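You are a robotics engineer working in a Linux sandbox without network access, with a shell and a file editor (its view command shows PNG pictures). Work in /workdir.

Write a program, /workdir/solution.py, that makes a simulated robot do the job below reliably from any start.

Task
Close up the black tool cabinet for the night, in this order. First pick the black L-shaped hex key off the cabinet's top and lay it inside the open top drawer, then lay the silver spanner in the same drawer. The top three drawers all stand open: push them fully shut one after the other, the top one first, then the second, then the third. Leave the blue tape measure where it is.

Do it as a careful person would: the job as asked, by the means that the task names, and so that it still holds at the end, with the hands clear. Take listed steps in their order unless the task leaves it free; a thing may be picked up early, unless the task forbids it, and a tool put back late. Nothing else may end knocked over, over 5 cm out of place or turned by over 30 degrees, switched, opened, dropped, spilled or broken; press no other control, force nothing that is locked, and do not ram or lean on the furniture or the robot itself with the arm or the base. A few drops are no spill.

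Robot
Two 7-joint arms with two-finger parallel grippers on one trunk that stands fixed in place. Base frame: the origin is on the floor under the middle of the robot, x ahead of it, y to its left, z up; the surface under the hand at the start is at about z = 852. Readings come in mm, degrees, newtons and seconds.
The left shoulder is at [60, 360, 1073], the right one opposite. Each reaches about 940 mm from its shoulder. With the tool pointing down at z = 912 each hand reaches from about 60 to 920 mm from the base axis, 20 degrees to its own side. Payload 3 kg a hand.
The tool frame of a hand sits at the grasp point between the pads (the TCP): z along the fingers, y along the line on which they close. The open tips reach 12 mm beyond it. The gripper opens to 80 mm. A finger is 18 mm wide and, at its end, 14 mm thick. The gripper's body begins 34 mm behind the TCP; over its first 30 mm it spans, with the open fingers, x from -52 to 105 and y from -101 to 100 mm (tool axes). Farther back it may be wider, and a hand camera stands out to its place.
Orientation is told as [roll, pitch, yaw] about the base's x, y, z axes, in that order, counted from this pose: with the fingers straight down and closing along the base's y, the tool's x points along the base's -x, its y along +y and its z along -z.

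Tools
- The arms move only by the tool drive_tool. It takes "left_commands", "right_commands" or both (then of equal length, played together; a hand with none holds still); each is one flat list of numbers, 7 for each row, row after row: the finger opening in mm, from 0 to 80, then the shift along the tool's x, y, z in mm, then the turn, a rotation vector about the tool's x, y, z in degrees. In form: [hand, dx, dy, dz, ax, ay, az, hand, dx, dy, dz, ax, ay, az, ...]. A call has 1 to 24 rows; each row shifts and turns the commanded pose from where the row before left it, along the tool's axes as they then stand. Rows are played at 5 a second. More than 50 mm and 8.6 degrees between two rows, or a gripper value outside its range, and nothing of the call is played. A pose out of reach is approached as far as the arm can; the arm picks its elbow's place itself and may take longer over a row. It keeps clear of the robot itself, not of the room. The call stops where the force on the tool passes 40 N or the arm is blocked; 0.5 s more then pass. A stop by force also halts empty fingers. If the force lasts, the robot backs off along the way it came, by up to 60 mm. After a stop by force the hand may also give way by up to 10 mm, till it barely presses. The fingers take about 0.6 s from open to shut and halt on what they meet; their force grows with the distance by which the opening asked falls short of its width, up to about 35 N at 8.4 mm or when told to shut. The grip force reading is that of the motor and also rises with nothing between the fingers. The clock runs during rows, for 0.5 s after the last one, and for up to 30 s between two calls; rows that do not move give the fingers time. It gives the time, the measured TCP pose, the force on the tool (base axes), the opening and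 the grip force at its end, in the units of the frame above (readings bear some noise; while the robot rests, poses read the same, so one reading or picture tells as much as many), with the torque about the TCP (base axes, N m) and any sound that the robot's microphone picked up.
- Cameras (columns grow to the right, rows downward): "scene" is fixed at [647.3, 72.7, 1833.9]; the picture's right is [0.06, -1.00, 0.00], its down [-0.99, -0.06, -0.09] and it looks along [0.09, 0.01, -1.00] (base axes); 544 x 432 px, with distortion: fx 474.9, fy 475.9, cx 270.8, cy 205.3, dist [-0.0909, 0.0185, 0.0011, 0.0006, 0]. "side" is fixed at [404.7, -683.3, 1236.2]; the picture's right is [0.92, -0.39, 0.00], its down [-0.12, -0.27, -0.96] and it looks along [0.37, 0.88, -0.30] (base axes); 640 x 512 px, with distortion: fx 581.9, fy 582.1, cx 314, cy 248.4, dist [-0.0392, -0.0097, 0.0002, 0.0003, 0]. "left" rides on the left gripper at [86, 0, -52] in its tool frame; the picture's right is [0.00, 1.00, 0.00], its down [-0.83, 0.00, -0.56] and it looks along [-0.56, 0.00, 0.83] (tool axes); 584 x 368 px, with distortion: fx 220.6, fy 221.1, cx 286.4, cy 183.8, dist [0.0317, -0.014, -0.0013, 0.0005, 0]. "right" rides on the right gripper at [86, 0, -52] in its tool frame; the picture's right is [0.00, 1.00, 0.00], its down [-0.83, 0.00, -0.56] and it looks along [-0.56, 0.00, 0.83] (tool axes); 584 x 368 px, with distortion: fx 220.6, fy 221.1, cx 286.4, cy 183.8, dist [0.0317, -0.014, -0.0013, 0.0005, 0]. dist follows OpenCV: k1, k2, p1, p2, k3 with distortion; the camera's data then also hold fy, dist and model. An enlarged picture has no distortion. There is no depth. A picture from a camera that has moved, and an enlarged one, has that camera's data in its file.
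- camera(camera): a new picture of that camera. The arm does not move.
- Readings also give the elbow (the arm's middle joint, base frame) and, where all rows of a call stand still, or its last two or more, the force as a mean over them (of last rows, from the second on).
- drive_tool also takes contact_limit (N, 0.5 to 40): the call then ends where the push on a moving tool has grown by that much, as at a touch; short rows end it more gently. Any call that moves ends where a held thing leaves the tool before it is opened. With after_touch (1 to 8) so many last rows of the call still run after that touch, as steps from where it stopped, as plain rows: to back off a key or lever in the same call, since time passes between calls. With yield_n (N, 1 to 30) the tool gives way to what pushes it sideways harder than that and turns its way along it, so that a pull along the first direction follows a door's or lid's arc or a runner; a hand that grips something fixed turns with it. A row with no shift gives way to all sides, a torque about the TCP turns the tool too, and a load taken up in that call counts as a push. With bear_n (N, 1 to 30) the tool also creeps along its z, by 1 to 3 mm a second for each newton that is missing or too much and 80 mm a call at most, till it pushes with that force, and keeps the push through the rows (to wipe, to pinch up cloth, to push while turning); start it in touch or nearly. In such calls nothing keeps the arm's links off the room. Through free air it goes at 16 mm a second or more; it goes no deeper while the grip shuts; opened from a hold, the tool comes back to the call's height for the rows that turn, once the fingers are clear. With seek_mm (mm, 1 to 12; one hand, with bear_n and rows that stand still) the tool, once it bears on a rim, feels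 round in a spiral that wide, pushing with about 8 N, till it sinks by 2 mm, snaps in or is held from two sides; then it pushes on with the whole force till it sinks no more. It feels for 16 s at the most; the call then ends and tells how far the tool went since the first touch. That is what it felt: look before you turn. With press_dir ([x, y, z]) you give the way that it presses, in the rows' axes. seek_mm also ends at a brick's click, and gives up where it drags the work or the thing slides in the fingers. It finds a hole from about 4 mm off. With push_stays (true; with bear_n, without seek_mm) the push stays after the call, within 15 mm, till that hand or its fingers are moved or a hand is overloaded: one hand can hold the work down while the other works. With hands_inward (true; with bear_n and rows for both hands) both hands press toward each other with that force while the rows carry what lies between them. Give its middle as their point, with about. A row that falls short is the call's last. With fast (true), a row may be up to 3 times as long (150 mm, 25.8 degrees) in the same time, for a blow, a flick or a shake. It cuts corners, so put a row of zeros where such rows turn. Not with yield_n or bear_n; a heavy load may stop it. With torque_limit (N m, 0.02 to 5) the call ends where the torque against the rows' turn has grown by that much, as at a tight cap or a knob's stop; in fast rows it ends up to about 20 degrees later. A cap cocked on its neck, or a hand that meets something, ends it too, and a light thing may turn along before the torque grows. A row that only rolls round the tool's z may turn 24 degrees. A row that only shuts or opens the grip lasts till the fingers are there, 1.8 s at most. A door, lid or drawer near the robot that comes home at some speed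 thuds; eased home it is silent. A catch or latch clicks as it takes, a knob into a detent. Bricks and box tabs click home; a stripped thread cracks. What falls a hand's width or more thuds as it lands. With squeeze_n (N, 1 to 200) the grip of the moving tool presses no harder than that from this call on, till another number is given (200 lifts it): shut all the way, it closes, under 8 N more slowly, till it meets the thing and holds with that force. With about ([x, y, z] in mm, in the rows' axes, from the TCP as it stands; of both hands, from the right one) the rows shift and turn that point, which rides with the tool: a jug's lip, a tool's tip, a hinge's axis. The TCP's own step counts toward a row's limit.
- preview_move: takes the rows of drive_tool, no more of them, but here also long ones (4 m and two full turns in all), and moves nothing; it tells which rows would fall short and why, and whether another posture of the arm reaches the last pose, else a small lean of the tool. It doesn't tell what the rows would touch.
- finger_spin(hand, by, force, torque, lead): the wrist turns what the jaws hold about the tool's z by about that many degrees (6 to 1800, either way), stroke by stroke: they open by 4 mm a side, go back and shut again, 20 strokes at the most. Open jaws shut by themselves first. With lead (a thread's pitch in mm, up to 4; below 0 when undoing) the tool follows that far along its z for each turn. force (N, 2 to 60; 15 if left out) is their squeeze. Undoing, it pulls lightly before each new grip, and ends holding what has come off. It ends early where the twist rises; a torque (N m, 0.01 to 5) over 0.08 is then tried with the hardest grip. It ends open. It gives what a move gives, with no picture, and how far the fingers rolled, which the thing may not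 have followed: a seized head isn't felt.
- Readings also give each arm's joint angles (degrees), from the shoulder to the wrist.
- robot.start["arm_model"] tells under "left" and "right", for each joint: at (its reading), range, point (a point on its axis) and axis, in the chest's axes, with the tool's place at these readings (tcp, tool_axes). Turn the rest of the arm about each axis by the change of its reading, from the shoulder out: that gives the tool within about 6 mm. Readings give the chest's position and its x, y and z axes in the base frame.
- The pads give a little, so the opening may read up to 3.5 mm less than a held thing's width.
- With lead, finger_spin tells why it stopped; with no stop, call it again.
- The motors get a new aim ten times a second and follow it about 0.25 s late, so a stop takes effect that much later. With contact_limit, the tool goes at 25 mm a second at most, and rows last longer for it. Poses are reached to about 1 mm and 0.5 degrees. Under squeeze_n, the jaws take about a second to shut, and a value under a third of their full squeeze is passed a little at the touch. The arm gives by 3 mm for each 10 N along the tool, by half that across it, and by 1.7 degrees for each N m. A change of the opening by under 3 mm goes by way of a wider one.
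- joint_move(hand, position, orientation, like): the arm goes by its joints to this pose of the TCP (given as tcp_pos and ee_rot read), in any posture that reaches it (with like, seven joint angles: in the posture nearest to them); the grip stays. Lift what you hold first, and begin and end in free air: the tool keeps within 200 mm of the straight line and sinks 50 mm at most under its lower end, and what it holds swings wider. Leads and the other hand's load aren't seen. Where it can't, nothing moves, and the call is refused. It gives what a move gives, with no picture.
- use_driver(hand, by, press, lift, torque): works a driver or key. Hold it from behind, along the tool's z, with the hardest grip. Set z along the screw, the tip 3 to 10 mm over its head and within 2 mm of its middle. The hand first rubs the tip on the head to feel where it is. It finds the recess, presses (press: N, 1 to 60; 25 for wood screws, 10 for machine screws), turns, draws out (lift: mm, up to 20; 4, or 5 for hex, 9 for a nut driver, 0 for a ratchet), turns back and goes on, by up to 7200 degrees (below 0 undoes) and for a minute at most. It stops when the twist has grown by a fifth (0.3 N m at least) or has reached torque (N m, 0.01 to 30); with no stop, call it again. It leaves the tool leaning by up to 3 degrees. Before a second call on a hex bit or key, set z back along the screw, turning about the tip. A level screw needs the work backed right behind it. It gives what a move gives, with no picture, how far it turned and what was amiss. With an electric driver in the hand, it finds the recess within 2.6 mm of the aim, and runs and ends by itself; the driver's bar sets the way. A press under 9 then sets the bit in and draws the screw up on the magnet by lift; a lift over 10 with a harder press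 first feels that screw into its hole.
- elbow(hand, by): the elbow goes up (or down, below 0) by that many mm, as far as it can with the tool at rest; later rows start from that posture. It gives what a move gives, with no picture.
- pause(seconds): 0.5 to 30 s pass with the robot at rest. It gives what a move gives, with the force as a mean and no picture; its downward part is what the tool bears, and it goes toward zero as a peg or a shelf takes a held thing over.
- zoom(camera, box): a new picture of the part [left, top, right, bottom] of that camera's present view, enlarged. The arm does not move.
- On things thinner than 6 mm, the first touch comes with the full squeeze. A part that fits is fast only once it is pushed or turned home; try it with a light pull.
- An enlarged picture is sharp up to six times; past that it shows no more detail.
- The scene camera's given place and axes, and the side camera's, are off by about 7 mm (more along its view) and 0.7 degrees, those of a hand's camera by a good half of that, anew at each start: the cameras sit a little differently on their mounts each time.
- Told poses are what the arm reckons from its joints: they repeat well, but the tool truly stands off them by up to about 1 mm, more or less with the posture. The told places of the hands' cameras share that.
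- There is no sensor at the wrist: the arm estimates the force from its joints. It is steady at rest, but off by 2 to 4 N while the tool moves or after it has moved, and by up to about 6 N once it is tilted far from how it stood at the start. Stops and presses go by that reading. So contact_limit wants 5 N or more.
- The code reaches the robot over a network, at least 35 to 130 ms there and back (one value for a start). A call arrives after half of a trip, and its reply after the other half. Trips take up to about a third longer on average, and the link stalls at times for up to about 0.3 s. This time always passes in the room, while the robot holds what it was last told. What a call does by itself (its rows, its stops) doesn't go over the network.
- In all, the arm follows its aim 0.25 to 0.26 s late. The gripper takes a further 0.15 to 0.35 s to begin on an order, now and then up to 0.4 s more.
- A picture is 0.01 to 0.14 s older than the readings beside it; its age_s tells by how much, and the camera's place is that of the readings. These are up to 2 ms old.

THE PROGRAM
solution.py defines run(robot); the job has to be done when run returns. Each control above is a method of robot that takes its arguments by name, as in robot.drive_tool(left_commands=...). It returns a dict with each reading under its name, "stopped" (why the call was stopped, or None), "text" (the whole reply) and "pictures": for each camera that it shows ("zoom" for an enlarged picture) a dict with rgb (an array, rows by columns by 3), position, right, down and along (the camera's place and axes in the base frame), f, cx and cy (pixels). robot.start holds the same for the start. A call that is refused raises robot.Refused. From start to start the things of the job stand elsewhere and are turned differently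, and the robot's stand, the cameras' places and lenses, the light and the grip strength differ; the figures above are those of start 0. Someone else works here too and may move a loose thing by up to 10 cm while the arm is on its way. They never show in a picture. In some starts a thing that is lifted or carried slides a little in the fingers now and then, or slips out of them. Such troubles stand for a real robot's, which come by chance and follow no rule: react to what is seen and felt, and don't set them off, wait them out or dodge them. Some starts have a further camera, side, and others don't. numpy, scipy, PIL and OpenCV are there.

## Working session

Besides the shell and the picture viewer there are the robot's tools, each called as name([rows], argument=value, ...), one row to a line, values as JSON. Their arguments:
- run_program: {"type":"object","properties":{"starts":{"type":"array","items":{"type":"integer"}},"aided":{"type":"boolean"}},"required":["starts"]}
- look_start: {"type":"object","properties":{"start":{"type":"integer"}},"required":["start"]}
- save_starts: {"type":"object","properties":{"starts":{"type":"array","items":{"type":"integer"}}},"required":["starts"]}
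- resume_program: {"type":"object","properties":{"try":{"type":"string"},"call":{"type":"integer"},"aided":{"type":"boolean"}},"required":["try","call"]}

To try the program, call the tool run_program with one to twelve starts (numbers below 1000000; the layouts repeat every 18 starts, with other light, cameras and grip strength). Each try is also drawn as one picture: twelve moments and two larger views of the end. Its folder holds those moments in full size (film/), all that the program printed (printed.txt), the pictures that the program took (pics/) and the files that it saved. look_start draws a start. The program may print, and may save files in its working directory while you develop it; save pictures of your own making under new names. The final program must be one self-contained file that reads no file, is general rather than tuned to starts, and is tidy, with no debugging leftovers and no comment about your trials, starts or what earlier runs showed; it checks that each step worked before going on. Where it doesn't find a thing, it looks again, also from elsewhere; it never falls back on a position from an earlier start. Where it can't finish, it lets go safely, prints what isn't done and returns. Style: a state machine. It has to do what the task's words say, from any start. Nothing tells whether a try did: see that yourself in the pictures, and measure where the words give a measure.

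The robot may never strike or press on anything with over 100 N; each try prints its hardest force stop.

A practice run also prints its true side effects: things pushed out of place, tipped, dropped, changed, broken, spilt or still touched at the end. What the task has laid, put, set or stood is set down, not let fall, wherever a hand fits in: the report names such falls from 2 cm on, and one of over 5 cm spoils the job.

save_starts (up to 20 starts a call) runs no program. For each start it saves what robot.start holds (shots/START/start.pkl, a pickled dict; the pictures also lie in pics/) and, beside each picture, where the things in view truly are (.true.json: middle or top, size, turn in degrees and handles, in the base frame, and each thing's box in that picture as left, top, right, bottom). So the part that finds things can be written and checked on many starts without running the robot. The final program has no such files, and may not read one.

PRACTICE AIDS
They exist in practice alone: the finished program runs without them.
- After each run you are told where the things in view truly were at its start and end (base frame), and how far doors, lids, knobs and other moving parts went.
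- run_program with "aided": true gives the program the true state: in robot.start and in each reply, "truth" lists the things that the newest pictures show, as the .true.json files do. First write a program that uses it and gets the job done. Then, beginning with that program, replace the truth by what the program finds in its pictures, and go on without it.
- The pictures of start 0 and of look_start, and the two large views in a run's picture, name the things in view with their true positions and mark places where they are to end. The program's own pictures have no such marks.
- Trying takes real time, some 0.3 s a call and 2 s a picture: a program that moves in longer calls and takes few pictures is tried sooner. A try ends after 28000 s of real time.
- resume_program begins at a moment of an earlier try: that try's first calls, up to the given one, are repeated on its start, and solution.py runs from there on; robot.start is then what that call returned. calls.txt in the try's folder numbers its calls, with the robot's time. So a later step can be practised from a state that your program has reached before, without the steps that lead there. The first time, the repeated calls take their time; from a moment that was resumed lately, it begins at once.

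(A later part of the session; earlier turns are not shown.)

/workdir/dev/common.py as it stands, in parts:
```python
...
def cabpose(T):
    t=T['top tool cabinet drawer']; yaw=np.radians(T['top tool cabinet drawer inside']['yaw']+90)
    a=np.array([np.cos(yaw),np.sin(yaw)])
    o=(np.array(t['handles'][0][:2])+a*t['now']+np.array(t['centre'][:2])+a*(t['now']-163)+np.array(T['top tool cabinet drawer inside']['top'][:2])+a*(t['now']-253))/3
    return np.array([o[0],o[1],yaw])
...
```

View /workdir/dev/m1.png

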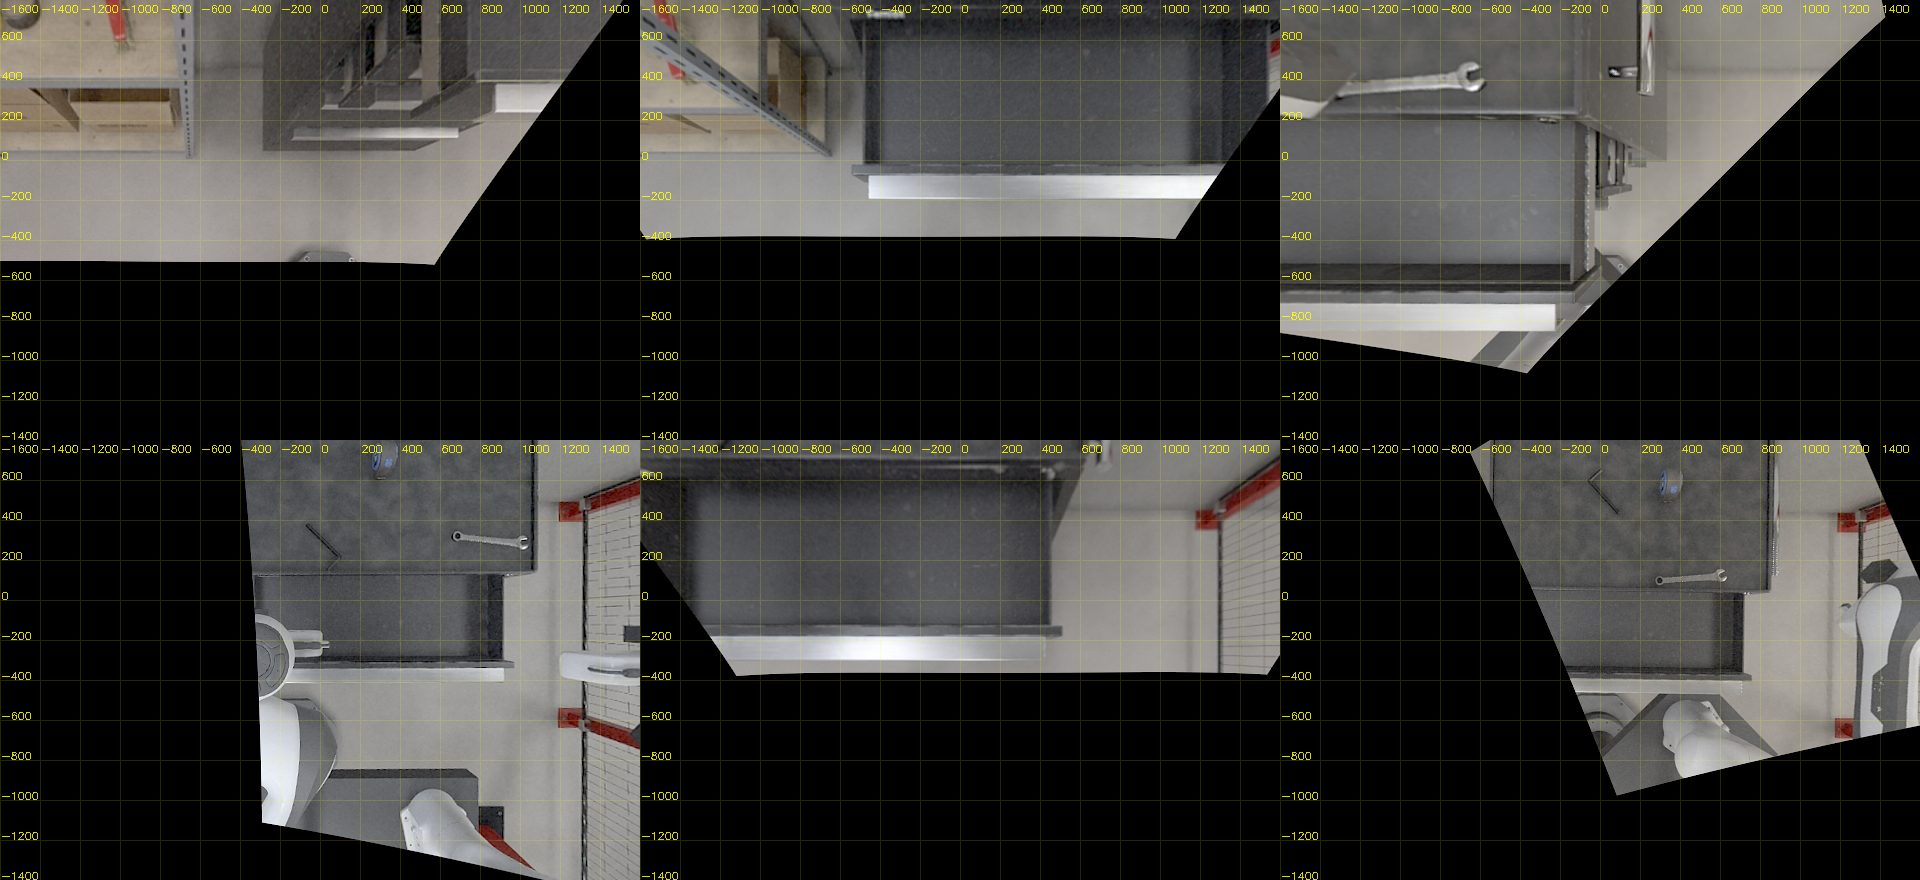

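```bash
mkdir -p /workdir/dev/src; cd /workdir/dev/src; cat > 00_head.py <<'E'
"""Lay the hex key and the spanner in the tool cabinet's top drawer, then shut three drawers.

Lengths are in mm and angles in degrees. Plans are made in the cabinet's frame: a runs from the
middle of its face into it, b to the left, z up from the floor. A hand pose is (a, b, z, yaw, pitch):
the fingers always close along a level line, and with a positive pitch the hand's camera is uppermost.
"""
import itertools
from dataclasses import dataclass, field

import cv2
import numpy as np
from scipy.optimize import least_squares, minimize
from scipy.spatial.transform import Rotation

E
cat > 10_geom.py <<'E'
# ---------------------------------------------------------------- the robot and the things

HANDS = ("left", "right")
SIDE = {"left": 1.0, "right": -1.0}
SHOULDER = {hand: np.array([60.0, 360.0 * SIDE[hand], 1073.0]) for hand in HANDS}
WRIST_BACK, WRIST_OUT = 207.0, 88.0      # the wrist centre, behind the TCP and off the tool's axis
STRETCH = (300.0, 711.0)                 # usable distances from the shoulder to the wrist centre
TWIST = (-192.0, 102.0)                  # usable angles of the last joint
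TOOL_DOWN = np.diag([-1.0, 1.0, -1.0])

DEPTH, HALF_WIDTH, TOP_Z, RIM_Z, RIM = 460.0, 340.0, 960.0, 975.0, 8.0
FLOOR_Z, WALL_Z, PANEL_Z, HANDLE_Z = 852.0, 906.0, 930.0, 924.0    # of the top drawer
HALF_DRAWER, HALF_PANEL, HALF_HANDLE = 302.0, 318.0, 295.0
PANEL, HANDLE, LIP, DRAWER_STEP = 18.0, 34.0, 24.0, 93.5
DRAWERS = ("top", "second", "third")
TRAVEL_Z = 1110.0


@dataclass(frozen=True)
class Shape:
    """A loose thing: rectangles (x0, x1, y0, y1) in its own frame, and where it can be pinched."""
    name: str
    parts: tuple
    height: float
    balance: tuple = (0.0, 0.0)
    holds: tuple = ()                    # (x, y, direction of the bar, its width)


KEY = Shape("hex key", ((-4.5, 104.5, -4.5, 4.5), (-4.5, 4.5, 4.5, 40.5)), 9.0, (37.0, 6.0),
            tuple((x, 0.0, 0.0, 9.0) for x in (24, 34, 44, 56, 68, 80, 92))
            + ((0.0, 26.0, 90.0, 9.0), (0.0, 32.0, 90.0, 9.0)))
SPANNER = Shape("spanner", ((-65.0, 58.0, -7.0, 7.0), (58.0, 87.0, -15.0, 15.0), (-87.0, -65.0, -11.0, 11.0)),
                9.0, (2.0, 0.0), tuple((x, 0.0, 0.0, 13.0) for x in (-52, -39, -26, -13, 0, 13, 26, 42)))
TAPE = Shape("tape measure", ((-37.0, 37.0, -18.0, 18.0),), 67.0)


def turn(points, angle):
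    """Turn points about the vertical; they may have two or more coordinates."""
    points = np.array(points, float)
    c, s = np.cos(np.radians(angle)), np.sin(np.radians(angle))
    x, y = points[..., 0].copy(), points[..., 1].copy()
    points[..., 0], points[..., 1] = c * x - s * y, s * x + c * y
    return points


def wrap(angle):
    return (angle + 180.0) % 360.0 - 180.0


def unit(vectors):
    return vectors / np.linalg.norm(vectors, axis=-1, keepdims=True)


def box(a0, a1, b0, b1, z0, z1):
    """A solid as (middle, half sizes, yaw)."""
    return [(a0 + a1) / 2, (b0 + b1) / 2, (z0 + z1) / 2, abs(a1 - a0) / 2, abs(b1 - b0) / 2, (z1 - z0) / 2, 0.0]


def balls(xs, ys, zs, radius):
    return [(x, y, z, radius) for x in xs for y in ys for z in zs]


def clearance(spheres, solids):
    """The least distance between spheres (x, y, z, radius) and solids; below zero they overlap."""
    spheres, solids = np.reshape(spheres, (-1, 4)), np.reshape(solids, (-1, 7))
    if not len(solids):
        return np.inf
    offsets = np.abs(turn(spheres[:, None, :3] - solids[:, :3], -solids[:, 6])) - solids[:, 3:6]
    distance = np.linalg.norm(np.maximum(offsets, 0.0), axis=2) + np.minimum(offsets.max(axis=2), 0.0)
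    return float((distance - spheres[:, 3:]).min())


@dataclass
class Thing:
    """A shape lying somewhere in the cabinet's frame."""
    shape: Shape
    at: np.ndarray
    yaw: float
    z: float = TOP_Z
    mirror: float = 1.0
    score: float = 0.0

    def spot(self, points):
        return self.at + turn(np.asarray(points, float) * (1.0, self.mirror), self.yaw)

    @property
    def middle(self):
        return self.spot(self.shape.balance)

    def moved(self, pivot, shift, angle):
        return Thing(self.shape, pivot + shift + turn(self.at - pivot, angle), self.yaw + angle, self.z, self.mirror)

    def solids(self):
        half = self.shape.height / 2
        return [[*self.spot(((x0 + x1) / 2, (y0 + y1) / 2)), self.z + half, (x1 - x0) / 2, (y1 - y0) / 2, half, self.yaw]
                for x0, x1, y0, y1 in self.shape.parts]

    def spheres(self):
        radius = 4.0
        points = self.spot([point for x0, x1, y0, y1 in self.shape.parts for point in itertools.product(
            np.linspace(x0 + radius, x1 - radius, int((x1 - x0) / 8) + 1),
            np.linspace(y0 + radius, y1 - radius, int((y1 - y0) / 8) + 1))])
        return np.c_[points, np.full(len(points), self.z + self.shape.height / 2), np.full(len(points), radius)]


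BODY = np.array(
    balls((-10, 10), np.linspace(-92, 92, 15), (-44,), 10.0)
    + balls((-17, 17), np.linspace(-91, 91, 11), (-62, -80, -98), 12.0)
    + balls((-47, -33), (-11, 0, 11), (-49, -62, -75), 5.5)
    + [(94, 0, -66, 20.0), (75, 0, -75, 6.0), (60, 0, -82, 6.0), (45, 0, -88, 6.0)]
    + balls((0,), (0,), (-140, -175, -210, -250), 46.0) + balls((-14, 14), (-66, 66), (-130,), 23.0))


def finger_spheres(opening):
    half = opening / 2
    return np.array([ball for side in (-1, 1) for ball in (
        balls((-7, 0, 7), side * (half + np.array([2, 7, 12])), (10, 4, -2), 2.0)
        + balls((-5, 5), (side * (half + 12),), (-9,), 5.0)
        + balls((-5, 5), (side * (half + 17),), (-18,), 5.5)
        + balls((-5, 5), (side * (half + 20),), (-28,), 6.0))])


def tool_axes(pose):
    """The tool's x, y and z as columns."""
    cy, sy = np.cos(np.radians(pose[3])), np.sin(np.radians(pose[3]))
    cp, sp = np.cos(np.radians(pose[4])), np.sin(np.radians(pose[4]))
    return np.array([[-cy * cp, -sy, -cy * sp], [-sy * cp, cy, -sy * sp], [sp, 0.0, -cp]])


def carried(spheres, pose):
    """Spheres given in the tool's frame, where they are at a pose."""
    return np.c_[pose[:3] + spheres[:, :3] @ tool_axes(pose).T, spheres[:, 3]]


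def in_hand(spheres, pose):
    return np.c_[(spheres[:, :3] - pose[:3]) @ tool_axes(pose), spheres[:, 3]]


def tip_drop(pitch):
    """How far the fingertips' lowest edge hangs under the TCP."""
    return 12.0 * np.cos(np.radians(pitch)) + 9.0 * abs(np.sin(np.radians(pitch)))


def shifted(pose, a=0.0, b=0.0, z=0.0):
    return pose + np.array([a, b, z, 0.0, 0.0])


def backed(pose, distance):
    """The pose drawn back along the fingers."""
    return shifted(pose, *(-distance * tool_axes(pose)[:, 2]))


def between(poses, step, turn_step):
    """The poses on the straight way through the given ones, the first left out."""
    way = []
    for start, end in zip(poses, poses[1:]):
        change = end - start
        count = int(max(1, np.ceil(np.linalg.norm(change[:3]) / step), np.ceil(np.hypot(*change[3:]) / turn_step)))
        way += [start + change * (i + 1) / count for i in range(count)]
    return way


@dataclass
class Cabinet:
    """Where the cabinet stands in the base frame and how far its drawers are out."""
    at: np.ndarray
    yaw: float
    out: list = field(default_factory=lambda: [0.0, 0.0, 0.0])

    def to_base(self, points):
        return turn(points, self.yaw) + np.append(self.at, 0.0)

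    def from_base(self, points):
        return turn(np.asarray(points) - np.append(self.at, 0.0), -self.yaw)

    def drawer_solids(self, index):
        out, down = self.out[index], index * DRAWER_STEP
        return [box(-out, PANEL - out, -HALF_PANEL, HALF_PANEL, PANEL_Z - DRAWER_STEP - down, PANEL_Z - down),
                box(-out - HANDLE, -out, -HALF_HANDLE, HALF_HANDLE, HANDLE_Z - LIP - down, HANDLE_Z - down),
                box(-out, 1.0, -HALF_DRAWER, HALF_DRAWER, FLOOR_Z - 8.0 - down, FLOOR_Z - down),
                *(box(-out, 1.0, side * (HALF_DRAWER - 4.0), side * HALF_DRAWER, FLOOR_Z - down, WALL_Z - down)
                  for side in (-1, 1))]

    def solids(self):
        """The cabinet, and the space behind and beside it, where other furniture stands."""
        return [box(0.0, DEPTH, -HALF_WIDTH, HALF_WIDTH, 0.0, TOP_Z),
                box(0.0, RIM, -HALF_WIDTH, HALF_WIDTH, TOP_Z - 20.0, RIM_Z),
                box(DEPTH - RIM, DEPTH + 500.0, -2000.0, 2000.0, 0.0, 2500.0),
                box(-HANDLE, 0.0, -HALF_HANDLE, HALF_HANDLE, 0.0, HANDLE_Z - 3 * DRAWER_STEP),
                *(box(0.0, DEPTH, side * (HALF_WIDTH - RIM), side * HALF_WIDTH, TOP_Z - 20.0, RIM_Z) for side in (-1, 1)),
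                *(box(-20.0, DEPTH, side * 600.0, side * 2000.0, 0.0, 2500.0) for side in (-1, 1)),
                *(solid for index in range(3) for solid in self.drawer_solids(index))]


class Reach:
    """What one arm can do with a pose."""

    def __init__(self, hand, cabinet):
        self.hand, self.side = hand, SIDE[hand]
        self.shoulder = cabinet.from_base(SHOULDER[hand])
        self.ahead = -cabinet.yaw

    def stretch(self, pose):
        along = tool_axes(pose)[:, 2]
        to_shoulder = self.shoulder - pose[:3] + WRIST_BACK * along
        axial = to_shoulder @ along
        return float(np.hypot(axial, np.linalg.norm(to_shoulder - axial * along) - WRIST_OUT))

    def bearing(self, pose):
        a, b, _ = backed(pose, WRIST_BACK)[:3] - self.shoulder
        return self.ahead + wrap(np.degrees(np.arctan2(b, a)) - self.ahead)

    def twist(self, pose):
        return self.side * (pose[3] - self.bearing(pose))

    def unwound(self, pose, twist=sum(TWIST) / 2):
        """The same pose with its yaw counted so that the last joint is nearest to this twist."""
        turns = np.round((twist - self.twist(pose)) / 360.0)
        return pose + np.array([0.0, 0.0, 0.0, 360.0 * self.side * turns, 0.0])

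    def allows(self, pose):
        return STRETCH[0] <= self.stretch(pose) <= STRETCH[1] and TWIST[0] <= self.twist(pose) <= TWIST[1]

    def spheres(self, pose):
        """The hand without its fingers, and the wrist."""
        along = tool_axes(pose)[:, 2]
        inward = turn((-1.0, 0.0, 0.0), self.bearing(pose))
        inward = unit(inward - (inward @ along) * along)
        wrist, across = pose[:3] - WRIST_BACK * along + WRIST_OUT * inward, np.cross(along, inward)
        return np.r_[carried(BODY, pose), [[*(wrist + offset * across), 48.0] for offset in (-45.0, 0.0, 45.0)]]


E
cat > 20_plan.py <<'E'
# ---------------------------------------------------------------- planning

BODY_ROOM, FINGER_ROOM, LOAD_ROOM = 5.0, 2.0, 6.0
HOVER_UP, HOVER_BACK = 22.0, 75.0


@dataclass
class Grasp:
    """A pinch of a thing and the way on from it: into the drawer, or along the top to a better place."""
    hand: str
    pose: np.ndarray
    opening: float
    width: float
    thing: Thing                          # as it lies once the fingers are shut
    offset: float                         # of the pinch from the thing's balance point
    skew: float
    cost: float
    way: list = None
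    slide: bool = False

    @property
    def above(self):
        return shifted(self.pose, z=HOVER_UP)

    @property
    def hover(self):
        return backed(self.above, HOVER_BACK)

    @property
    def load(self):
        return in_hand(self.thing.spheres(), self.pose)


class Planner:
    """Finds poses and ways that the arms reach and that keep clear of the cabinet and the things."""

    def __init__(self, cabinet, others):
        self.cabinet = cabinet
        self.arms = {hand: Reach(hand, cabinet) for hand in HANDS}
        self.others = list(others)
        self.loose = [solid for thing in self.others for solid in thing.solids()]
        self.solids = np.array(cabinet.solids() + self.loose)

    def standing_on(self, z):
        """The solids that rise above a surface."""
        return self.solids[self.solids[:, 2] + self.solids[:, 5] > z + 1.0]

    def room(self, hand, pose, opening, load=None):
        """The clearance of a hand in free air, with what it holds."""
        spheres = [self.arms[hand].spheres(pose), carried(finger_spheres(opening), pose)]
        if load is not None:
            spheres.append(carried(load, pose))
        return clearance(np.vstack(spheres), self.solids)

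    def passable(self, hand, poses, opening, load=None, room=LOAD_ROOM):
        way = between(poses, 20.0, 8.0)
        return (all(self.arms[hand].allows(pose) for pose in way)
                and all(self.room(hand, pose, opening, load) >= room for pose in way))

    def route(self, hand, start, end, opening):
        """Waypoints for an empty hand: straight if that is clear, else upright over everything."""
        arm = self.arms[hand]

        def overhead(pose):
            high = shifted(pose, z=max(0.0, TRAVEL_Z - pose[2]))
            high[4] = 0.0
            while arm.stretch(high) > STRETCH[1] - 40.0:
                high = shifted(high, *(10.0 * unit(arm.shoulder[:2] - high[:2])))
            return high

        def raised(pose):
            return shifted(pose, z=max(0.0, TRAVEL_Z - pose[2]))

        room = min(15.0, self.room(hand, start, opening) - 1.0, self.room(hand, end, opening) - 1.0)
        for middle in ([], [overhead(start)], [overhead(end)], [overhead(start), overhead(end)],
                       [raised(start), raised(end)], [raised(start), overhead(start), overhead(end), raised(end)]):
            if self.passable(hand, [start, *middle, end], opening, room=room):
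                return [*middle, end]
        return [overhead(start), overhead(end), end]

    # ------------------------------------------------------------ pinches

    def pinches(self, thing, hands, pitches, skews):
        """The pinches within reach, cheapest first; their clearance is not yet tested."""
        found = []
        for (x, y, direction, width), skew, hand in itertools.product(thing.shape.holds, skews, hands):
            arm, spot = self.arms[hand], thing.spot((x, y))
            offset = float(np.linalg.norm(spot - thing.middle))
            gripped = thing.moved(spot, 0.0, skew)
            for flip, pitch in itertools.product((0.0, 180.0), pitches):
                pose = arm.unwound(np.array([*spot, thing.z + tip_drop(pitch), thing.yaw + direction + flip + skew, pitch]))
                if arm.allows(pose):
                    cost = (0.5 * abs(pitch) + 0.25 * offset + 0.002 * offset ** 2 + 0.4 * abs(skew)
                            + 0.25 * max(0.0, arm.stretch(pose) - 680.0) + 0.03 * abs(arm.twist(pose)))
                    found.append(Grasp(hand, pose, 0.0, width, gripped, offset, skew, cost))
        return sorted(found, key=lambda grasp: grasp.cost)

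    def fit_fingers(self, grasp, thing):
        """Give a pinch the widest opening that fits; False if the hand cannot get there."""
        arm = self.arms[grasp.hand]
        way = [grasp.pose, grasp.above, backed(grasp.above, HOVER_BACK / 2), grasp.hover]
        if not all(arm.allows(pose) for pose in way):
            return False
        body = clearance(np.vstack([arm.spheres(pose) for pose in way]), self.solids)
        if body < BODY_ROOM:
            return False
        near = np.r_[self.standing_on(thing.z), thing.solids()]
        swing = [thing.moved(grasp.pose[:2], 0.0, grasp.skew * share).spheres() for share in (0.33, 0.67, 1.0)]
        if grasp.skew and clearance(np.vstack(swing), self.standing_on(thing.z)) < 3.0:
            return False
        shut = carried(finger_spheres(grasp.width + 3.0), grasp.pose)
        if clearance(shut, np.r_[self.standing_on(thing.z), grasp.thing.solids()]) < 0.5:
            return False
        room, opening = max((min(12.0, clearance(np.vstack([carried(finger_spheres(opening), pose) for pose in way]), near)),
                             -opening) for opening in grasp.width + np.array([4, 6, 9, 13, 18, 25, 34, 45, 60]))
        grasp.opening = -opening
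        grasp.cost += 1.5 * max(0.0, 14.0 - body) + 0.25 * (12.0 - room) ** 2
        return room >= FINGER_ROOM

    def ranked(self, pinches, thing, complete, count):
        """The best few pinches that fit and for which complete() finds a way on."""
        good = []
        for grasp in pinches:
            if len(good) >= count and grasp.cost > good[count - 1].cost:
                break
            if self.fit_fingers(grasp, thing) and (len(good) < count or grasp.cost < good[count - 1].cost) and complete(grasp):
                good = sorted(good + [grasp], key=lambda each: each.cost)
        return good[:count]

    def picks(self, thing, hands=HANDS, count=5):
        """Grasps by which a thing can be lifted and laid in the drawer."""
        pinches = [grasp for grasp in self.pinches(thing, hands, np.arange(-20.0, 31.0, 5.0), (0.0,)) if grasp.offset < 45.0]
        return self.ranked(pinches, thing, self.plan_carry, count)

    def slides(self, thing, hands=HANDS, count=3):
        """Grasps by which a thing that cannot be lifted well is slid to where it can."""
        pinches = self.pinches(thing, hands, np.arange(-20.0, 46.0, 5.0), np.arange(-60.0, 61.0, 10.0))
        return self.ranked(pinches, thing, self.plan_slide, count)

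    # ------------------------------------------------------------ into the drawer

    def berths(self, hand, start, load, width):
        """Poses that lay the load on the drawer's floor, best first, each with its cost."""
        arm, pitch = self.arms[hand], start[4]
        panel, found = PANEL - self.cabinet.out[0], []
        parts = np.r_[BODY, finger_spheres(width + 24.0), load]
        for yaw in np.arange(0.0, 360.0, 6.0):
            pose = np.array([0.0, 0.0, FLOOR_Z + tip_drop(pitch), yaw, pitch])
            a, _, z, radius = carried(parts, pose).T
            inner = (a + radius)[z - radius < RIM_Z + 5.0].max()
            outer = (a - radius)[z - radius < PANEL_Z + 5.0].min()
            spare = (-panel - inner + outer) / 2
            if spare < LOAD_ROOM:
                continue
            for b in np.arange(-200.0, 201.0, 40.0):
                berth = arm.unwound(shifted(pose, -inner - spare, b))
                if arm.allows(berth):
                    found.append((2.0 * max(0.0, 18.0 - spare) + 0.04 * abs(berth[3] - start[3]) + 0.015 * abs(b - start[1])
                                  + 0.01 * abs(b) + 0.1 * max(0.0, abs(arm.stretch(berth) - 550.0) - 110.0), spare, berth))
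        around, laid = self.standing_on(FLOOR_Z), [solid for solid in self.loose if solid[2] < TOP_Z]
        for cost, spare, berth in sorted(found, key=lambda each: each[0])[:120]:
            low = carried(np.r_[finger_spheres(width + 24.0), load], berth)
            room = min(clearance(low, around), clearance(arm.spheres(berth), self.solids))
            if room >= max(LOAD_ROOM, min(spare, 12.0) - 2.0) and clearance(low, laid) > 30.0:
                yield cost, berth

    def carry_way(self, hand, start, load, width):
        """The lowest clear way from a pose to a berth, and its cost; None if there is none."""
        for cost, berth in itertools.islice(self.berths(hand, start, load, width), 8):
            for lift in (32.0, 55.0, 85.0):
                height = TOP_Z + tip_drop(start[4]) + lift
                up, over = shifted(start, z=height - start[2]), shifted(berth, z=height - berth[2])
                aside = np.array([*over[:3], *up[3:]])
                for way in ([up, over], [up, aside, over]):
                    if self.passable(hand, way, width, load):
                        return [*way, berth], cost + 0.1 * (lift - 32.0)
        return None

    def plan_carry(self, grasp):
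        found = self.carry_way(grasp.hand, grasp.pose, grasp.load, grasp.width)
        if found:
            grasp.way, grasp.cost = found[0], grasp.cost + found[1]
        return bool(found)

    # ------------------------------------------------------------ along the top

    def awkwardness(self, thing):
        """A quick measure of how hard a thing would be to lift where it lies."""
        x, y, direction, _ = min(thing.shape.holds, key=lambda hold: np.hypot(*np.subtract(hold[:2], thing.shape.balance)))
        spot = thing.spot((x, y))
        lean = min((pitch for pitch in (0.0, 8.0, 16.0, 24.0) for arm in self.arms.values() for flip in (0.0, 180.0)
                    if arm.stretch(np.array([*spot, TOP_Z + 13.0, thing.yaw + direction + flip, pitch])) < 695.0), default=99.0)
        ball = [*spot, TOP_Z + 5.0, 0.0]
        return (lean + max(0.0, 55.0 - clearance(ball, self.standing_on(TOP_Z)))
                + 0.2 * max(0.0, 130.0 - clearance(ball, [solid for solid in self.loose if solid[2] > RIM_Z])))

    def plan_slide(self, grasp):
        arm, start, load = self.arms[grasp.hand], shifted(grasp.pose, z=1.5), grasp.load
        around, found = self.standing_on(TOP_Z), []
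        for a, b, angle in itertools.product(np.arange(50.0, 260.0, 25.0), np.arange(-120.0, 121.0, 40.0), (-40.0, -20.0, 0.0, 20.0, 40.0)):
            end = np.array([a, start[1] + b, start[2], start[3] + angle, start[4]])
            shift = end[:2] - start[:2]
            there = grasp.thing.moved(start[:2], shift, angle)
            if abs(end[1]) < HALF_WIDTH and arm.allows(end) and clearance(there.spheres(), around) > 14.0:
                found.append((self.awkwardness(there) + 0.03 * np.linalg.norm(shift) + 0.08 * abs(angle), end, there))
        tried = 0
        for cost, end, there in sorted(found, key=lambda each: each[0])[:40]:
            way = between([start, end], 12.0, 6.0)
            sliding = np.vstack([carried(np.r_[finger_spheres(grasp.width), load], pose) for pose in way])
            leaving = [shifted(end, z=HOVER_UP), backed(shifted(end, z=HOVER_UP), HOVER_BACK)]
            if (cost < 99.0 and all(arm.allows(pose) for pose in way + leaving) and clearance(sliding, around) > 3.0
                    and clearance(carried(finger_spheres(grasp.width + 16.0), end), around) > 4.0
                    and clearance(np.vstack([arm.spheres(pose) for pose in way + leaving]), self.solids) > BODY_ROOM):
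                if self.picks(there, count=1):
                    grasp.way, grasp.cost, grasp.slide = [start, end], grasp.cost + 0.5 * cost, True
                    return True
                tried += 1
                if tried == 3:
                    break
        return False


E
cd ..; cat > build.sh <<'E'
#!/bin/bash
cd /workdir/dev; cat src/*.py > sol.py
E
chmod +x build.sh; ./build.sh; cat > tplan.py <<'E'
from common import *
import time, sol
from sol import *
def truth_world(T):
    p=cabpose(T); yaw=np.degrees(p[2]); cab=Cabinet(p[:2]+turn((32.,0),yaw),yaw,[220.,100.,100.])
    th={}
    for n,sh,off in (('large hex key',KEY,(50,18)),('spanner',SPANNER,(0,0)),('tape measure',TAPE,(0,0))):
        if n in T:
            y=T[n]['yaw']-yaw; th[sh.name]=Thing(sh,cab.from_base(T[n]['centre'])[:2]-turn(off,y),y)
    return cab,th
def desc(g): return f"{'SLIDE' if g.slide else 'pick'} {g.hand} pose {g.pose.round().tolist()} off {g.offset:.0f} skew {g.skew} open {g.opening} cost {g.cost:.0f} -> {g.way[-1].round().tolist()} n{len(g.way)}"
if __name__=='__main__':
  for s in map(int,sys.argv[1:]):
    d,T=load(s); cab,th=truth_world(T)
    for n in ('hex key','spanner'):
        t0=time.time()
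        P=Planner(cab,[t for k,t in th.items() if k!=n and not (n=='spanner' and k=='hex key')])
        g=P.picks(th[n],count=3); t1=time.time()
        if not g: g=P.slides(th[n],count=2)
        print(s,n,f'{t1-t0:.1f}s {time.time()-t1:.1f}s',desc(g[0]) if g else None)
E
python3 tplan.py $(seq 0 17)
```

```text
0 hex key 0.6s 0.0s pick left pose [118.0, 226.0, 972.0, 6.0, 0.0] off 7 skew 0.0 open 34.0 cost 6 -> [-72.0, 160.0, 864.0, 12.0, 0.0] n3
0 spanner 0.0s 3.5s SLIDE left pose [163.0, -25.0, 975.0, -188.0, 40.0] off 2 skew -50.0 open 73.0 cost 57 -> [125.0, 55.0, 976.0, -188.0, 40.0] n2
1 hex key 0.4s 0.0s pick left pose [101.0, 121.0, 973.0, -53.0, -10.0] off 7 skew 0.0 open 34.0 cost 18 -> [-77.0, 120.0, 865.0, -30.0, -10.0] n3
1 spanner 0.5s 0.0s pick right pose [82.0, -180.0, 973.0, 68.0, -10.0] off 2 skew 0.0 open 47.0 cost 20 -> [-91.0, -160.0, 865.0, 42.0, -10.0] n3
2 hex key 0.7s 0.0s pick left pose [51.0, 233.0, 972.0, -59.0, 0.0] off 20 skew 0.0 open 34.0 cost 12 -> [-75.0, 160.0, 864.0, -18.0, 0.0] n3
2 spanner 0.0s 6.7s SLIDE right pose [223.0, 65.0, 975.0, 189.0, 40.0] off 15 skew 0.0 open 47.0 cost 38 -> [100.0, -15.0, 976.0, 189.0, 40.0] n2
3 hex key 0.0s 4.3s SLIDE left pose [147.0, 281.0, 975.0, -187.0, 30.0] off 20 skew 40.0 open 54.0 cost 59 -> [75.0, 241.0, 976.0, -187.0, 30.0] n2
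3 spanner 0.0s 0.9s None
4 hex key 0.4s 0.0s pick left pose [109.0, 107.0, 973.0, -72.0, -5.0] off 9 skew 0.0 open 34.0 cost 10 -> [-69.0, 80.0, 865.0, -18.0, -5.0] n3
4 spanner 0.0s 12.0s SLIDE right pose [185.0, -39.0, 975.0, 187.0, 35.0] off 15 skew 40.0 open 73.0 cost 44 -> [100.0, -119.0, 976.0, 187.0, 35.0] n2
5 hex key 1.2s 0.0s pick right pose [238.0, 77.0, 972.0, 43.0, 0.0] off 7 skew 0.0 open 34.0 cost 11 -> [-72.0, 160.0, 864.0, 12.0, 0.0] n3
5 spanner 1.9s 0.0s pick right pose [32.0, -147.0, 972.0, -84.0, 0.0] off 2 skew 0.0 open 73.0 cost 44 -> [-99.0, 200.0, 864.0, -42.0, 0.0] n3
6 hex key 0.4s 0.0s pick left pose [111.0, 92.0, 972.0, -21.0, 0.0] off 7 skew 0.0 open 34.0 cost 5 -> [-75.0, -40.0, 864.0, -18.0, 0.0] n3
6 spanner 1.0s 0.0s pick left pose [173.0, -80.0, 972.0, -33.0, 0.0] off 2 skew 0.0 open 47.0 cost 11 -> [-93.0, -80.0, 864.0, -36.0, 0.0] n3
7 hex key 0.4s 0.0s pick right pose [150.0, 209.0, 974.0, 85.0, -20.0] off 9 skew 0.0 open 34.0 cost 19 -> [-139.0, 160.0, 866.0, 156.0, -20.0] n3
7 spanner 1.9s 0.0s pick right pose [139.0, 41.0, 972.0, -5.0, 0.0] off 2 skew 0.0 open 47.0 cost 13 -> [-93.0, 40.0, 864.0, -36.0, 0.0] n3
8 hex key 0.7s 0.0s pick left pose [89.0, 154.0, 972.0, -26.0, 0.0] off 9 skew 0.0 open 34.0 cost 6 -> [-75.0, 80.0, 864.0, -18.0, 0.0] n3
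8 spanner 0.0s 1.3s SLIDE left pose [126.0, -158.0, 974.0, -88.0, -20.0] off 2 skew 30.0 open 58.0 cost 31 -> [100.0, -78.0, 976.0, -88.0, -20.0] n2
9 hex key 0.1s 0.0s pick left pose [247.0, 253.0, 975.0, -183.0, 30.0] off 42 skew 0.0 open 34.0 cost 42 -> [-93.0, 40.0, 867.0, -186.0, 30.0] n3
9 spanner 0.0s 5.3s SLIDE right pose [214.0, -199.0, 975.0, 135.0, 35.0] off 2 skew 10.0 open 47.0 cost 33 -> [125.0, -199.0, 976.0, 135.0, 35.0] n2
10 hex key 0.6s 0.0s pick left pose [137.0, 267.0, 974.0, 13.0, -15.0] off 7 skew 0.0 open 34.0 cost 16 -> [-56.0, 160.0, 866.0, 0.0, -15.0] n3
10 spanner 0.0s 10.3s SLIDE right pose [170.0, -7.0, 975.0, 163.0, 45.0] off 2 skew 40.0 open 73.0 cost 61 -> [100.0, -127.0, 976.0, 143.0, 45.0] n2
11 hex key 0.4s 0.0s pick left pose [138.0, 177.0, 973.0, -62.0, -5.0] off 9 skew 0.0 open 34.0 cost 12 -> [-69.0, 160.0, 865.0, -18.0, -5.0] n3
11 spanner 0.0s 4.5s SLIDE left pose [136.0, 16.0, 974.0, -74.0, -20.0] off 2 skew 20.0 open 58.0 cost 27 -> [75.0, -24.0, 976.0, -74.0, -20.0] n2
12 hex key 0.4s 0.0s pick right pose [122.0, 94.0, 974.0, 43.0, -20.0] off 7 skew 0.0 open 34.0 cost 19 -> [-77.0, 80.0, 866.0, 36.0, -20.0] n3
12 spanner 1.1s 0.0s pick right pose [144.0, -187.0, 972.0, 78.0, 0.0] off 2 skew 0.0 open 47.0 cost 17 -> [-99.0, -160.0, 864.0, 42.0, 0.0] n3
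13 hex key 0.0s 4.6s SLIDE left pose [254.0, 124.0, 975.0, -162.0, 40.0] off 14 skew 0.0 open 69.0 cost 38 -> [125.0, 164.0, 976.0, -162.0, 40.0] n2
13 spanner 1.2s 0.0s pick right pose [109.0, -161.0, 973.0, 12.0, -5.0] off 2 skew 0.0 open 47.0 cost 15 -> [-95.0, -160.0, 865.0, 42.0, -5.0] n3
14 hex key 0.3s 0.0s pick left pose [122.0, 237.0, 972.0, -50.0, 0.0] off 42 skew 0.0 open 34.0 cost 20 -> [-72.0, 160.0, 864.0, -12.0, 0.0] n3
14 spanner 0.2s 0.0s pick right pose [209.0, -81.0, 975.0, 189.0, 30.0] off 2 skew 0.0 open 47.0 cost 34 -> [-101.0, -40.0, 867.0, 180.0, 30.0] n3
15 hex key 0.4s 0.0s pick right pose [63.0, 129.0, 974.0, 45.0, -15.0] off 7 skew 0.0 open 34.0 cost 19 -> [-80.0, 120.0, 866.0, 36.0, -15.0] n3
15 spanner 3.2s 0.0s pick right pose [77.0, -235.0, 972.0, 84.0, 0.0] off 2 skew 0.0 open 47.0 cost 17 -> [-99.0, -200.0, 864.0, 42.0, 0.0] n3
16 hex key 0.1s 0.0s pick left pose [177.0, 126.0, 975.0, -201.0, 30.0] off 42 skew 0.0 open 43.0 cost 42 -> [-88.0, 120.0, 867.0, -192.0, 30.0] n3
16 spanner 0.0s 12.0s SLIDE right pose [178.0, -146.0, 975.0, 145.0, 45.0] off 2 skew 40.0 open 73.0 cost 57 -> [75.0, -186.0, 976.0, 105.0, 45.0] n2
17 hex key 0.6s 0.0s pick right pose [152.0, 113.0, 972.0, 69.0, 0.0] off 9 skew 0.0 open 34.0 cost 8 -> [-75.0, 120.0, 864.0, 18.0, 0.0] n3
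17 spanner 2.8s 0.0s pick right pose [228.0, -124.0, 972.0, -11.0, 0.0] off 2 skew 0.0 open 38.0 cost 15 -> [-93.0, 40.0, 864.0, -36.0, 0.0] n3
```

```bash
cd /workdir/dev; python3 - <<'E'
s=open('src/20_plan.py').read()
old=s[s.index("        room, opening = max((min(12.0"):s.index("        grasp.cost += 1.5")]
new='''        room = -np.inf
        for opening in grasp.width + np.array([4, 6, 9, 13, 18, 25, 34, 45, 60]):
            if clearance(carried(finger_spheres(opening), grasp.pose), self.standing_on(thing.z)) < 0.5:
                break
            fit = min(12.0, clearance(np.vstack([carried(finger_spheres(opening), pose) for pose in way]), near))
            if fit > room:
                room, grasp.opening = fit, opening
'''
s=s.replace(old,new)
s=s.replace("np.arange(50.0, 260.0, 25.0), np.arange(-120.0, 121.0, 40.0), (-40.0, -20.0, 0.0, 20.0, 40.0)):\n            end = np.array([a, start[1] + b,","np.arange(50.0, 230.0, 25.0), np.arange(-280.0, 281.0, 40.0), (-40.0, -20.0, 0.0, 20.0, 40.0)):\n            end = np.array([a, b,")
s=s.replace("abs(end[1]) < HALF_WIDTH and ","")
open('src/20_plan.py','w').write(s)
E
./build.sh; python3 tplan.py 3 5 16
```

```text
3 hex key 0.0s 5.3s SLIDE left pose [147.0, 281.0, 975.0, -187.0, 30.0] off 20 skew 40.0 open 54.0 cost 59 -> [75.0, 280.0, 976.0, -187.0, 30.0] n2
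3 spanner 0.0s 2.5s SLIDE left pose [61.0, 1.0, 975.0, -208.0, 25.0] off 40 skew 40.0 open 73.0 cost 69 -> [75.0, 200.0, 976.0, -188.0, 25.0] n2
5 hex key 1.6s 0.0s pick right pose [238.0, 77.0, 972.0, 43.0, 0.0] off 7 skew 0.0 open 34.0 cost 11 -> [-72.0, 160.0, 864.0, 12.0, 0.0] n3
5 spanner 1.7s 0.0s pick right pose [35.0, -173.0, 972.0, -84.0, 0.0] off 24 skew 0.0 open 19.0 cost 51 -> [-80.0, 160.0, 864.0, -24.0, 0.0] n3
16 hex key 0.1s 0.0s pick left pose [177.0, 126.0, 975.0, -201.0, 30.0] off 42 skew 0.0 open 43.0 cost 42 -> [-88.0, 120.0, 867.0, -192.0, 30.0] n3
16 spanner 0.0s 10.9s SLIDE right pose [178.0, -146.0, 975.0, 145.0, 45.0] off 2 skew 40.0 open 73.0 cost 57 -> [75.0, -200.0, 976.0, 105.0, 45.0] n2
```

```bash
cd /workdir/dev/src; cat > 40_rig.py <<'E'
# ---------------------------------------------------------------- moving

class Rig:
    """The robot's calls, with poses in the cabinet's frame."""

    def __init__(self, robot):
        self.robot = robot
        self.now = dict(robot.start)
        self.cabinet = None
        self.opening = {hand: 80.0 for hand in HANDS}

    def call(self, name, **arguments):
        reply = getattr(self.robot, name)(**arguments)
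        self.now.update(reply)
        return reply

    def rest(self, seconds=0.5):
        self.call("pause", seconds=seconds)

    def frame(self, hand):
        """The measured TCP and tool axes in the base frame."""
        turned = Rotation.from_euler("xyz", self.now[f"{hand}_ee_rot"], degrees=True)
        return np.array(self.now[f"{hand}_tcp_pos"], float), turned.as_matrix() @ TOOL_DOWN

    def pose(self, hand):
        position, axes = self.frame(hand)
        yaw, pitch = np.degrees([np.arctan2(-axes[0, 1], axes[1, 1]), np.arctan2(axes[2, 0], -axes[2, 2])])
        pose = np.array([*self.cabinet.from_base(position), yaw - self.cabinet.yaw, pitch])
        return Reach(hand, self.cabinet).unwound(pose, self.now[f"{hand}_joint angles"][6])

    def gap(self, hand):
        return self.now[f"{hand}_finger_gap"]

    def force(self, hand):
        return turn(self.now[f"{hand}_wrist_force"], -self.cabinet.yaw)

    def rows(self, hand, poses):
        position, axes = self.frame(hand)
        rows = []
        for pose in poses:
            to_position, to_axes = self.cabinet.to_base(pose[:3]), turn(tool_axes(pose).T, self.cabinet.yaw).T
            rows.append([self.opening[hand], *((to_position - position) @ axes),
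                         *Rotation.from_matrix(axes.T @ to_axes).as_rotvec(degrees=True)])
            position, axes = to_position, to_axes
        return np.array(rows)

    def reaches(self, hand, waypoints):
        """Whether the robot itself expects to get along this way."""
        for step in (120.0, 250.0, 2000.0):
            rows = self.rows(hand, between([self.pose(hand), *waypoints], step, step / 4))
            if len(rows) <= 24:
                break
        try:
            reply = self.robot.preview_move(**{f"{hand}_commands": rows.ravel().tolist()})
        except self.robot.Refused:
            return True
        return "fall short" not in reply["text"]

    def move(self, hand, waypoints, step=35.0, turn_step=7.0, **options):
        """Drive through the waypoints, by so much a row; tells why it stopped early, else None."""
        rows = self.rows(hand, between([self.pose(hand), *waypoints], step, turn_step))
        for part in np.array_split(rows, -(-len(rows) // 24)):
            stopped = self.call("drive_tool", **{f"{hand}_commands": part.ravel().tolist()}, **options)["stopped"]
            if stopped:
                return stopped
        return None

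    def miss(self, hand, pose):
        """How far the hand is from a pose, a degree counted as 2 mm."""
        error = self.pose(hand) - pose
        return float(np.linalg.norm([*error[:3], 2.0 * wrap(error[3]), 2.0 * error[4]]))

    def trim(self, hand, pose, within=0.7):
        """Let the arm come to rest and take out what it lacks of a pose; False if it is far off."""
        for _ in range(3):
            self.rest()
            if not within < self.miss(hand, pose) < 25.0:
                break
            self.move(hand, [pose], step=4.0, turn_step=2.0)
        return self.miss(hand, pose) < 4.0

    def grip(self, hand, opening):
        self.opening[hand] = float(np.clip(opening, 0.0, 80.0))
        self.call("drive_tool", **{f"{hand}_commands": [self.opening[hand], 0, 0, 0, 0, 0, 0] * 3})


E
cd ..; cat > exp1.py <<'E'

# ======== aided experiment
import pickle
def truth_world(T):
    t=T['top tool cabinet drawer']; yaw=T['top tool cabinet drawer inside']['yaw']+90
    a=turn((1.,0),yaw)
    o=(np.array(t['handles'][0][:2])+a*t['now']+np.array(t['centre'][:2])+a*(t['now']-163)+np.array(T['top tool cabinet drawer inside']['top'][:2])+a*(t['now']-253))/3
    return Cabinet(o+32*a,yaw,[220.,100.,100.])
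def truth_things(T,cab):
    th={}
    for n,sh,off in (('large hex key',KEY,(50,18)),('spanner',SPANNER,(0,0)),('tape measure',TAPE,(0,0))):
        if n in T:
            y=T[n]['yaw']-cab.yaw; th[sh.name]=Thing(sh,cab.from_base(T[n]['centre'])[:2]-turn(off,y),y,TOP_Z if T[n]['centre'][2]>930 else FLOOR_Z)
    return th
class Log:
    def __init__(s,robot): s.r=robot; s.start=robot.start; s.Refused=robot.Refused; s.T={}; s.pics=[]; s.tag=''; s.now=dict(robot.start); s.up(robot.start); s.n=0
    def up(s,r):
        for t in r.get('truth',[]): s.T[t['name']]=t
    def __getattr__(s,name):
        def f(**k):
            r=getattr(s.r,name)(**k); s.up(r); s.n+=1
            s.now.update({a:b for a,b in r.items() if a not in('pictures','truth')})
            for c,p in r.get('pictures',{}).items():
                s.pics.append(dict(tag=s.tag,cam=k.get('camera'),pic=p,now={a:b for a,b in s.now.items() if a not in('pictures','truth')},T=dict(s.T),seen=[t['name'] for t in r.get('truth',[])]))
            h='left' if 'left_commands' in k else 'right'
            if name=='drive_tool':
                print(f"  #{s.n} {s.tag} t{r['t']} {h} n{len(k[h+'_commands'])//7} p{r[h+'_tcp_pos']} r{r[h+'_ee_rot']} F{r[h+'_wrist_force']} g{r[h+'_finger_gap']}/{r[h+'_gripper_force']} q{[round(x) for x in r[h+'_joint angles']]}",r['stopped'] or '',[l for l in r['text'].split('\n') if not l.startswith(('left','right','t:','chest'))] or '')
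            if name=='preview_move' and 'every row' not in r['text']: print('  preview',r['text'])
            return r
        return f
def desc(g): return f"{'SLIDE' if g.slide else 'pick'} {g.hand} pose {g.pose.round().tolist()} off {g.offset:.0f} skew {g.skew} open {g.opening} cost {g.cost:.0f} -> {g.way[-1].round().tolist()} n{len(g.way)}"
def park_pose(hand,cab):
    arm=Reach(hand,cab); P=Planner(cab,[])
    for az in (50,40,30,20,10,0):
        p=cab.from_base(SHOULDER[hand]+turn((340.,0,130.),SIDE[hand]*az))
        pose=np.array([*p,SIDE[hand]*az-cab.yaw,0.])
        if P.room(hand,pose,80)>80: break
    return pose
def zoom_box(pic,pts):
    R=np.array([pic['right'],pic['down'],pic['along']]); Q=(pts-pic['position'])@R.T
    u=Q[:,0]/Q[:,2]*pic['f']+pic['cx']; v=Q[:,1]/Q[:,2]*pic['f']+pic['cy']; H,W=pic['rgb'].shape[:2]
    return [int(max(0,u.min())),int(max(0,v.min())),int(min(W,u.max())),int(min(H,v.max()))]
def run(robot):
    L=Log(robot)
    try: go(L)
    finally: pickle.dump(L.pics,open('pics.pkl','wb'))
def go(L):
    rig=Rig(L); cab=rig.cabinet=truth_world(L.T)
    def travel(hand,end,others=()):
        P=Planner(cab,others); way=P.route(hand,rig.pose(hand),end,80.)
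        rig.reaches(hand,way)
        return rig.move(hand,way)
    L.tag='park'
    for h in HANDS: travel(h,park_pose(h,cab))
    rig.rest(); L.tag='scene'
    sp=rig.call('camera',camera='scene')['pictures']['scene']
    def scene_zoom(a0,a1,b0,b1,z=TOP_Z): rig.call('zoom',camera='scene',box=zoom_box(sp,cab.to_base(np.array([[a,b,z] for a in(a0,a1) for b in (b0,b1)],float))))
    for b0,b1 in((-360,30),(-30,360)): L.tag='topzoom'; scene_zoom(-20,400,b0,b1)
    surveyed=set(); active=[None]
    def use(hand):
        if active[0] not in (None,hand): L.tag='park'; travel(active[0],park_pose(active[0],cab),truth_things(L.T,cab).values())
        active[0]=hand
        if hand in surveyed: return
        surveyed.add(hand); arm=Reach(hand,cab); L.tag='survey'
        b=min(np.arange(-160.,161,40),key=lambda b:abs(arm.stretch(np.array([-60,b,1130.,0,0]))-520)+.2*abs(b))
        for yaw in (80,0,-80):
            pose=arm.unwound(np.array([-60,b,1130.,yaw*SIDE[hand],0.]))
            if not arm.allows(pose): print('survey not allowed',pose)
            travel(hand,pose); rig.rest(); rig.call('camera',camera=hand)
    for name in ('hex key','spanner'):
        for attempt in range(5):
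            th=truth_things(L.T,cab); t=th[name]; others=[x for k,x in th.items() if k!=name]
            P=Planner(cab,others); gs=P.picks(t,count=1) or P.slides(t,count=1)
            if not gs: print('NO PLAN',name); return
            g=gs[0]; h=g.hand; print(name,t.at.round(),t.yaw,desc(g)); use(h)
            L.tag='hover'; rig.grip(h,80); travel(h,g.hover,th.values()); rig.trim(h,g.hover); rig.call('camera',camera=h)
            t2=truth_things(L.T,cab)[name]
            if np.linalg.norm(t2.at-t.at)>3: print('MOVED',t.at,t2.at); continue
            rig.reaches(h,[g.above,g.pose,*g.way])
            L.tag='above'; rig.grip(h,g.opening); rig.move(h,[g.above],step=12.); rig.trim(h,g.above); rig.call('camera',camera=h)
            L.tag='down'
            st=rig.move(h,[shifted(g.pose,z=4.)],step=4.,contact_limit=8.)
            st=rig.move(h,[shifted(g.pose,z=-5.)],step=.7,contact_limit=5.)
            rig.rest(); p=rig.pose(h); print('touch dz',(p-g.pose).round(1),rig.force(h).round(1))
            rig.move(h,[shifted(p,z=1.)]); rig.rest(); print('after up',(rig.pose(h)-g.pose).round(1),rig.force(h).round(1))
            L.tag='close'; rig.grip(h,0); rig.rest(); print('closed',rig.gap(h),rig.force(h).round(1)); rig.call('camera',camera=h)
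            if g.slide:
                L.tag='slide'; dz=rig.pose(h)[2]-g.pose[2]
                st=rig.move(h,[shifted(w,z=dz) for w in g.way],step=8.,turn_step=3.)
                rig.rest(); rig.call('camera',camera=h); rig.grip(h,g.width+16); e=shifted(g.way[-1],z=HOVER_UP)
                rig.move(h,[e,backed(e,HOVER_BACK)],step=12.); rig.grip(h,80); rig.rest(); L.tag='slid'; rig.call('camera',camera=h)
                t2=truth_things(L.T,cab)[name]; ex=g.thing.moved(g.pose[:2],g.way[-1][:2]-g.pose[:2],g.way[-1][3]-g.pose[3]); print('slid to',t2.at.round(),t2.yaw,'expected',ex.at.round(),ex.yaw)
                continue
            L.tag='carry'
            st=rig.move(h,g.way[:1],step=6.) or rig.move(h,g.way[1:-1],step=18.,turn_step=5.)
            if st: rig.rest(); rig.call('camera',camera=h); rig.call('camera',camera='scene'); print('carry stop',st); return
            rig.trim(h,g.way[-2]); L.tag='held'; rig.call('camera',camera=h); print('held',L.T.get({'hex key':'large hex key'}.get(name,name)))
            L.tag='lay'; st=rig.move(h,[shifted(g.way[-1],z=6.)],step=5.,contact_limit=8.)
            if not st: st=rig.move(h,[shifted(g.way[-1],z=-5.)],step=.7,contact_limit=5.)
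            rig.rest(); print('lay dz',(rig.pose(h)-g.way[-1]).round(1),rig.force(h).round(1))
            rig.move(h,[shifted(rig.pose(h),z=1.)]); rig.grip(h,g.width+20); rig.move(h,[g.way[-2]],step=10.); rig.grip(h,80); rig.rest()
            L.tag='laid'; rig.call('camera',camera=h)
            break
    L.tag='park'; travel(active[0],park_pose(active[0],cab)); rig.rest(); L.tag='drawerzoom'; scene_zoom(-280,30,-340,340,FLOOR_Z+40)
    for k in range(3):
        P=Planner(cab,[]); z=HANDLE_Z-LIP/2-k*DRAWER_STEP+2; best=[]
        for h in HANDS:
            arm=P.arms[h]
            for b in np.arange(-160.,161,40):
                s=np.array([-cab.out[k]-HANDLE-15-35,b,z,0,-45.]); e=np.array([-HANDLE-15,b,z,0,-45.])
                if arm.allows(s) and arm.allows(e): best.append((max(abs(arm.stretch(s)-520),abs(arm.stretch(e)-520))+.3*abs(b)+abs(arm.twist(s))+(30 if h!=active[0] else 0),h,s,e))
        _,h,s,e=min(best,key=lambda x:x[0]); print('push',k,h,s,e); use(h)
        L.tag='topush'; rig.grip(h,0)
        p=rig.pose(h)
        if p[2]>PANEL_Z+60: travel(h,shifted(s,z=TRAVEL_Z-s[2]))
        else: rig.move(h,[np.array([s[0],*p[1:]])],step=20.)
        rig.reaches(h,[s,e]); rig.move(h,[s],step=20.); rig.trim(h,s); rig.call('camera',camera=h)
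        L.tag='push'
        for a in [*np.arange(s[0]+45,e[0]-20,60),e[0]-20,e[0]-10,e[0]-4,e[0],e[0]+3,e[0]+6]:
            st=rig.move(h,[np.array([a,*e[1:]])],step=4. if a<e[0]-15 else 1.,contact_limit=20.)
            print('   a',round(rig.pose(h)[0]-e[0],1),rig.force(h).round(1))
            if st: break
        rig.rest(); print('   end a',round(rig.pose(h)[0]-e[0],1),rig.force(h).round(1))
        rig.move(h,[shifted(rig.pose(h),a=-60.)],step=10.); cab.out[k]=0.; rig.rest(); L.tag='shut'; rig.call('camera',camera=h); rig.call('camera',camera='scene')
        print([ (t['name'][:5],t['now']) for t in L.T.values() if 'now' in t])
    p=rig.pose(h); L.tag='park'; rig.move(h,[shifted(p,a=-40.),shifted(p,a=-40.,z=TRAVEL_Z-p[2])]); travel(h,park_pose(h,cab)); rig.rest(); L.tag='end'; rig.call('camera',camera='scene')
E
./build.sh; cat sol.py exp1.py > ../solution.py
```

```text
(no output)
```

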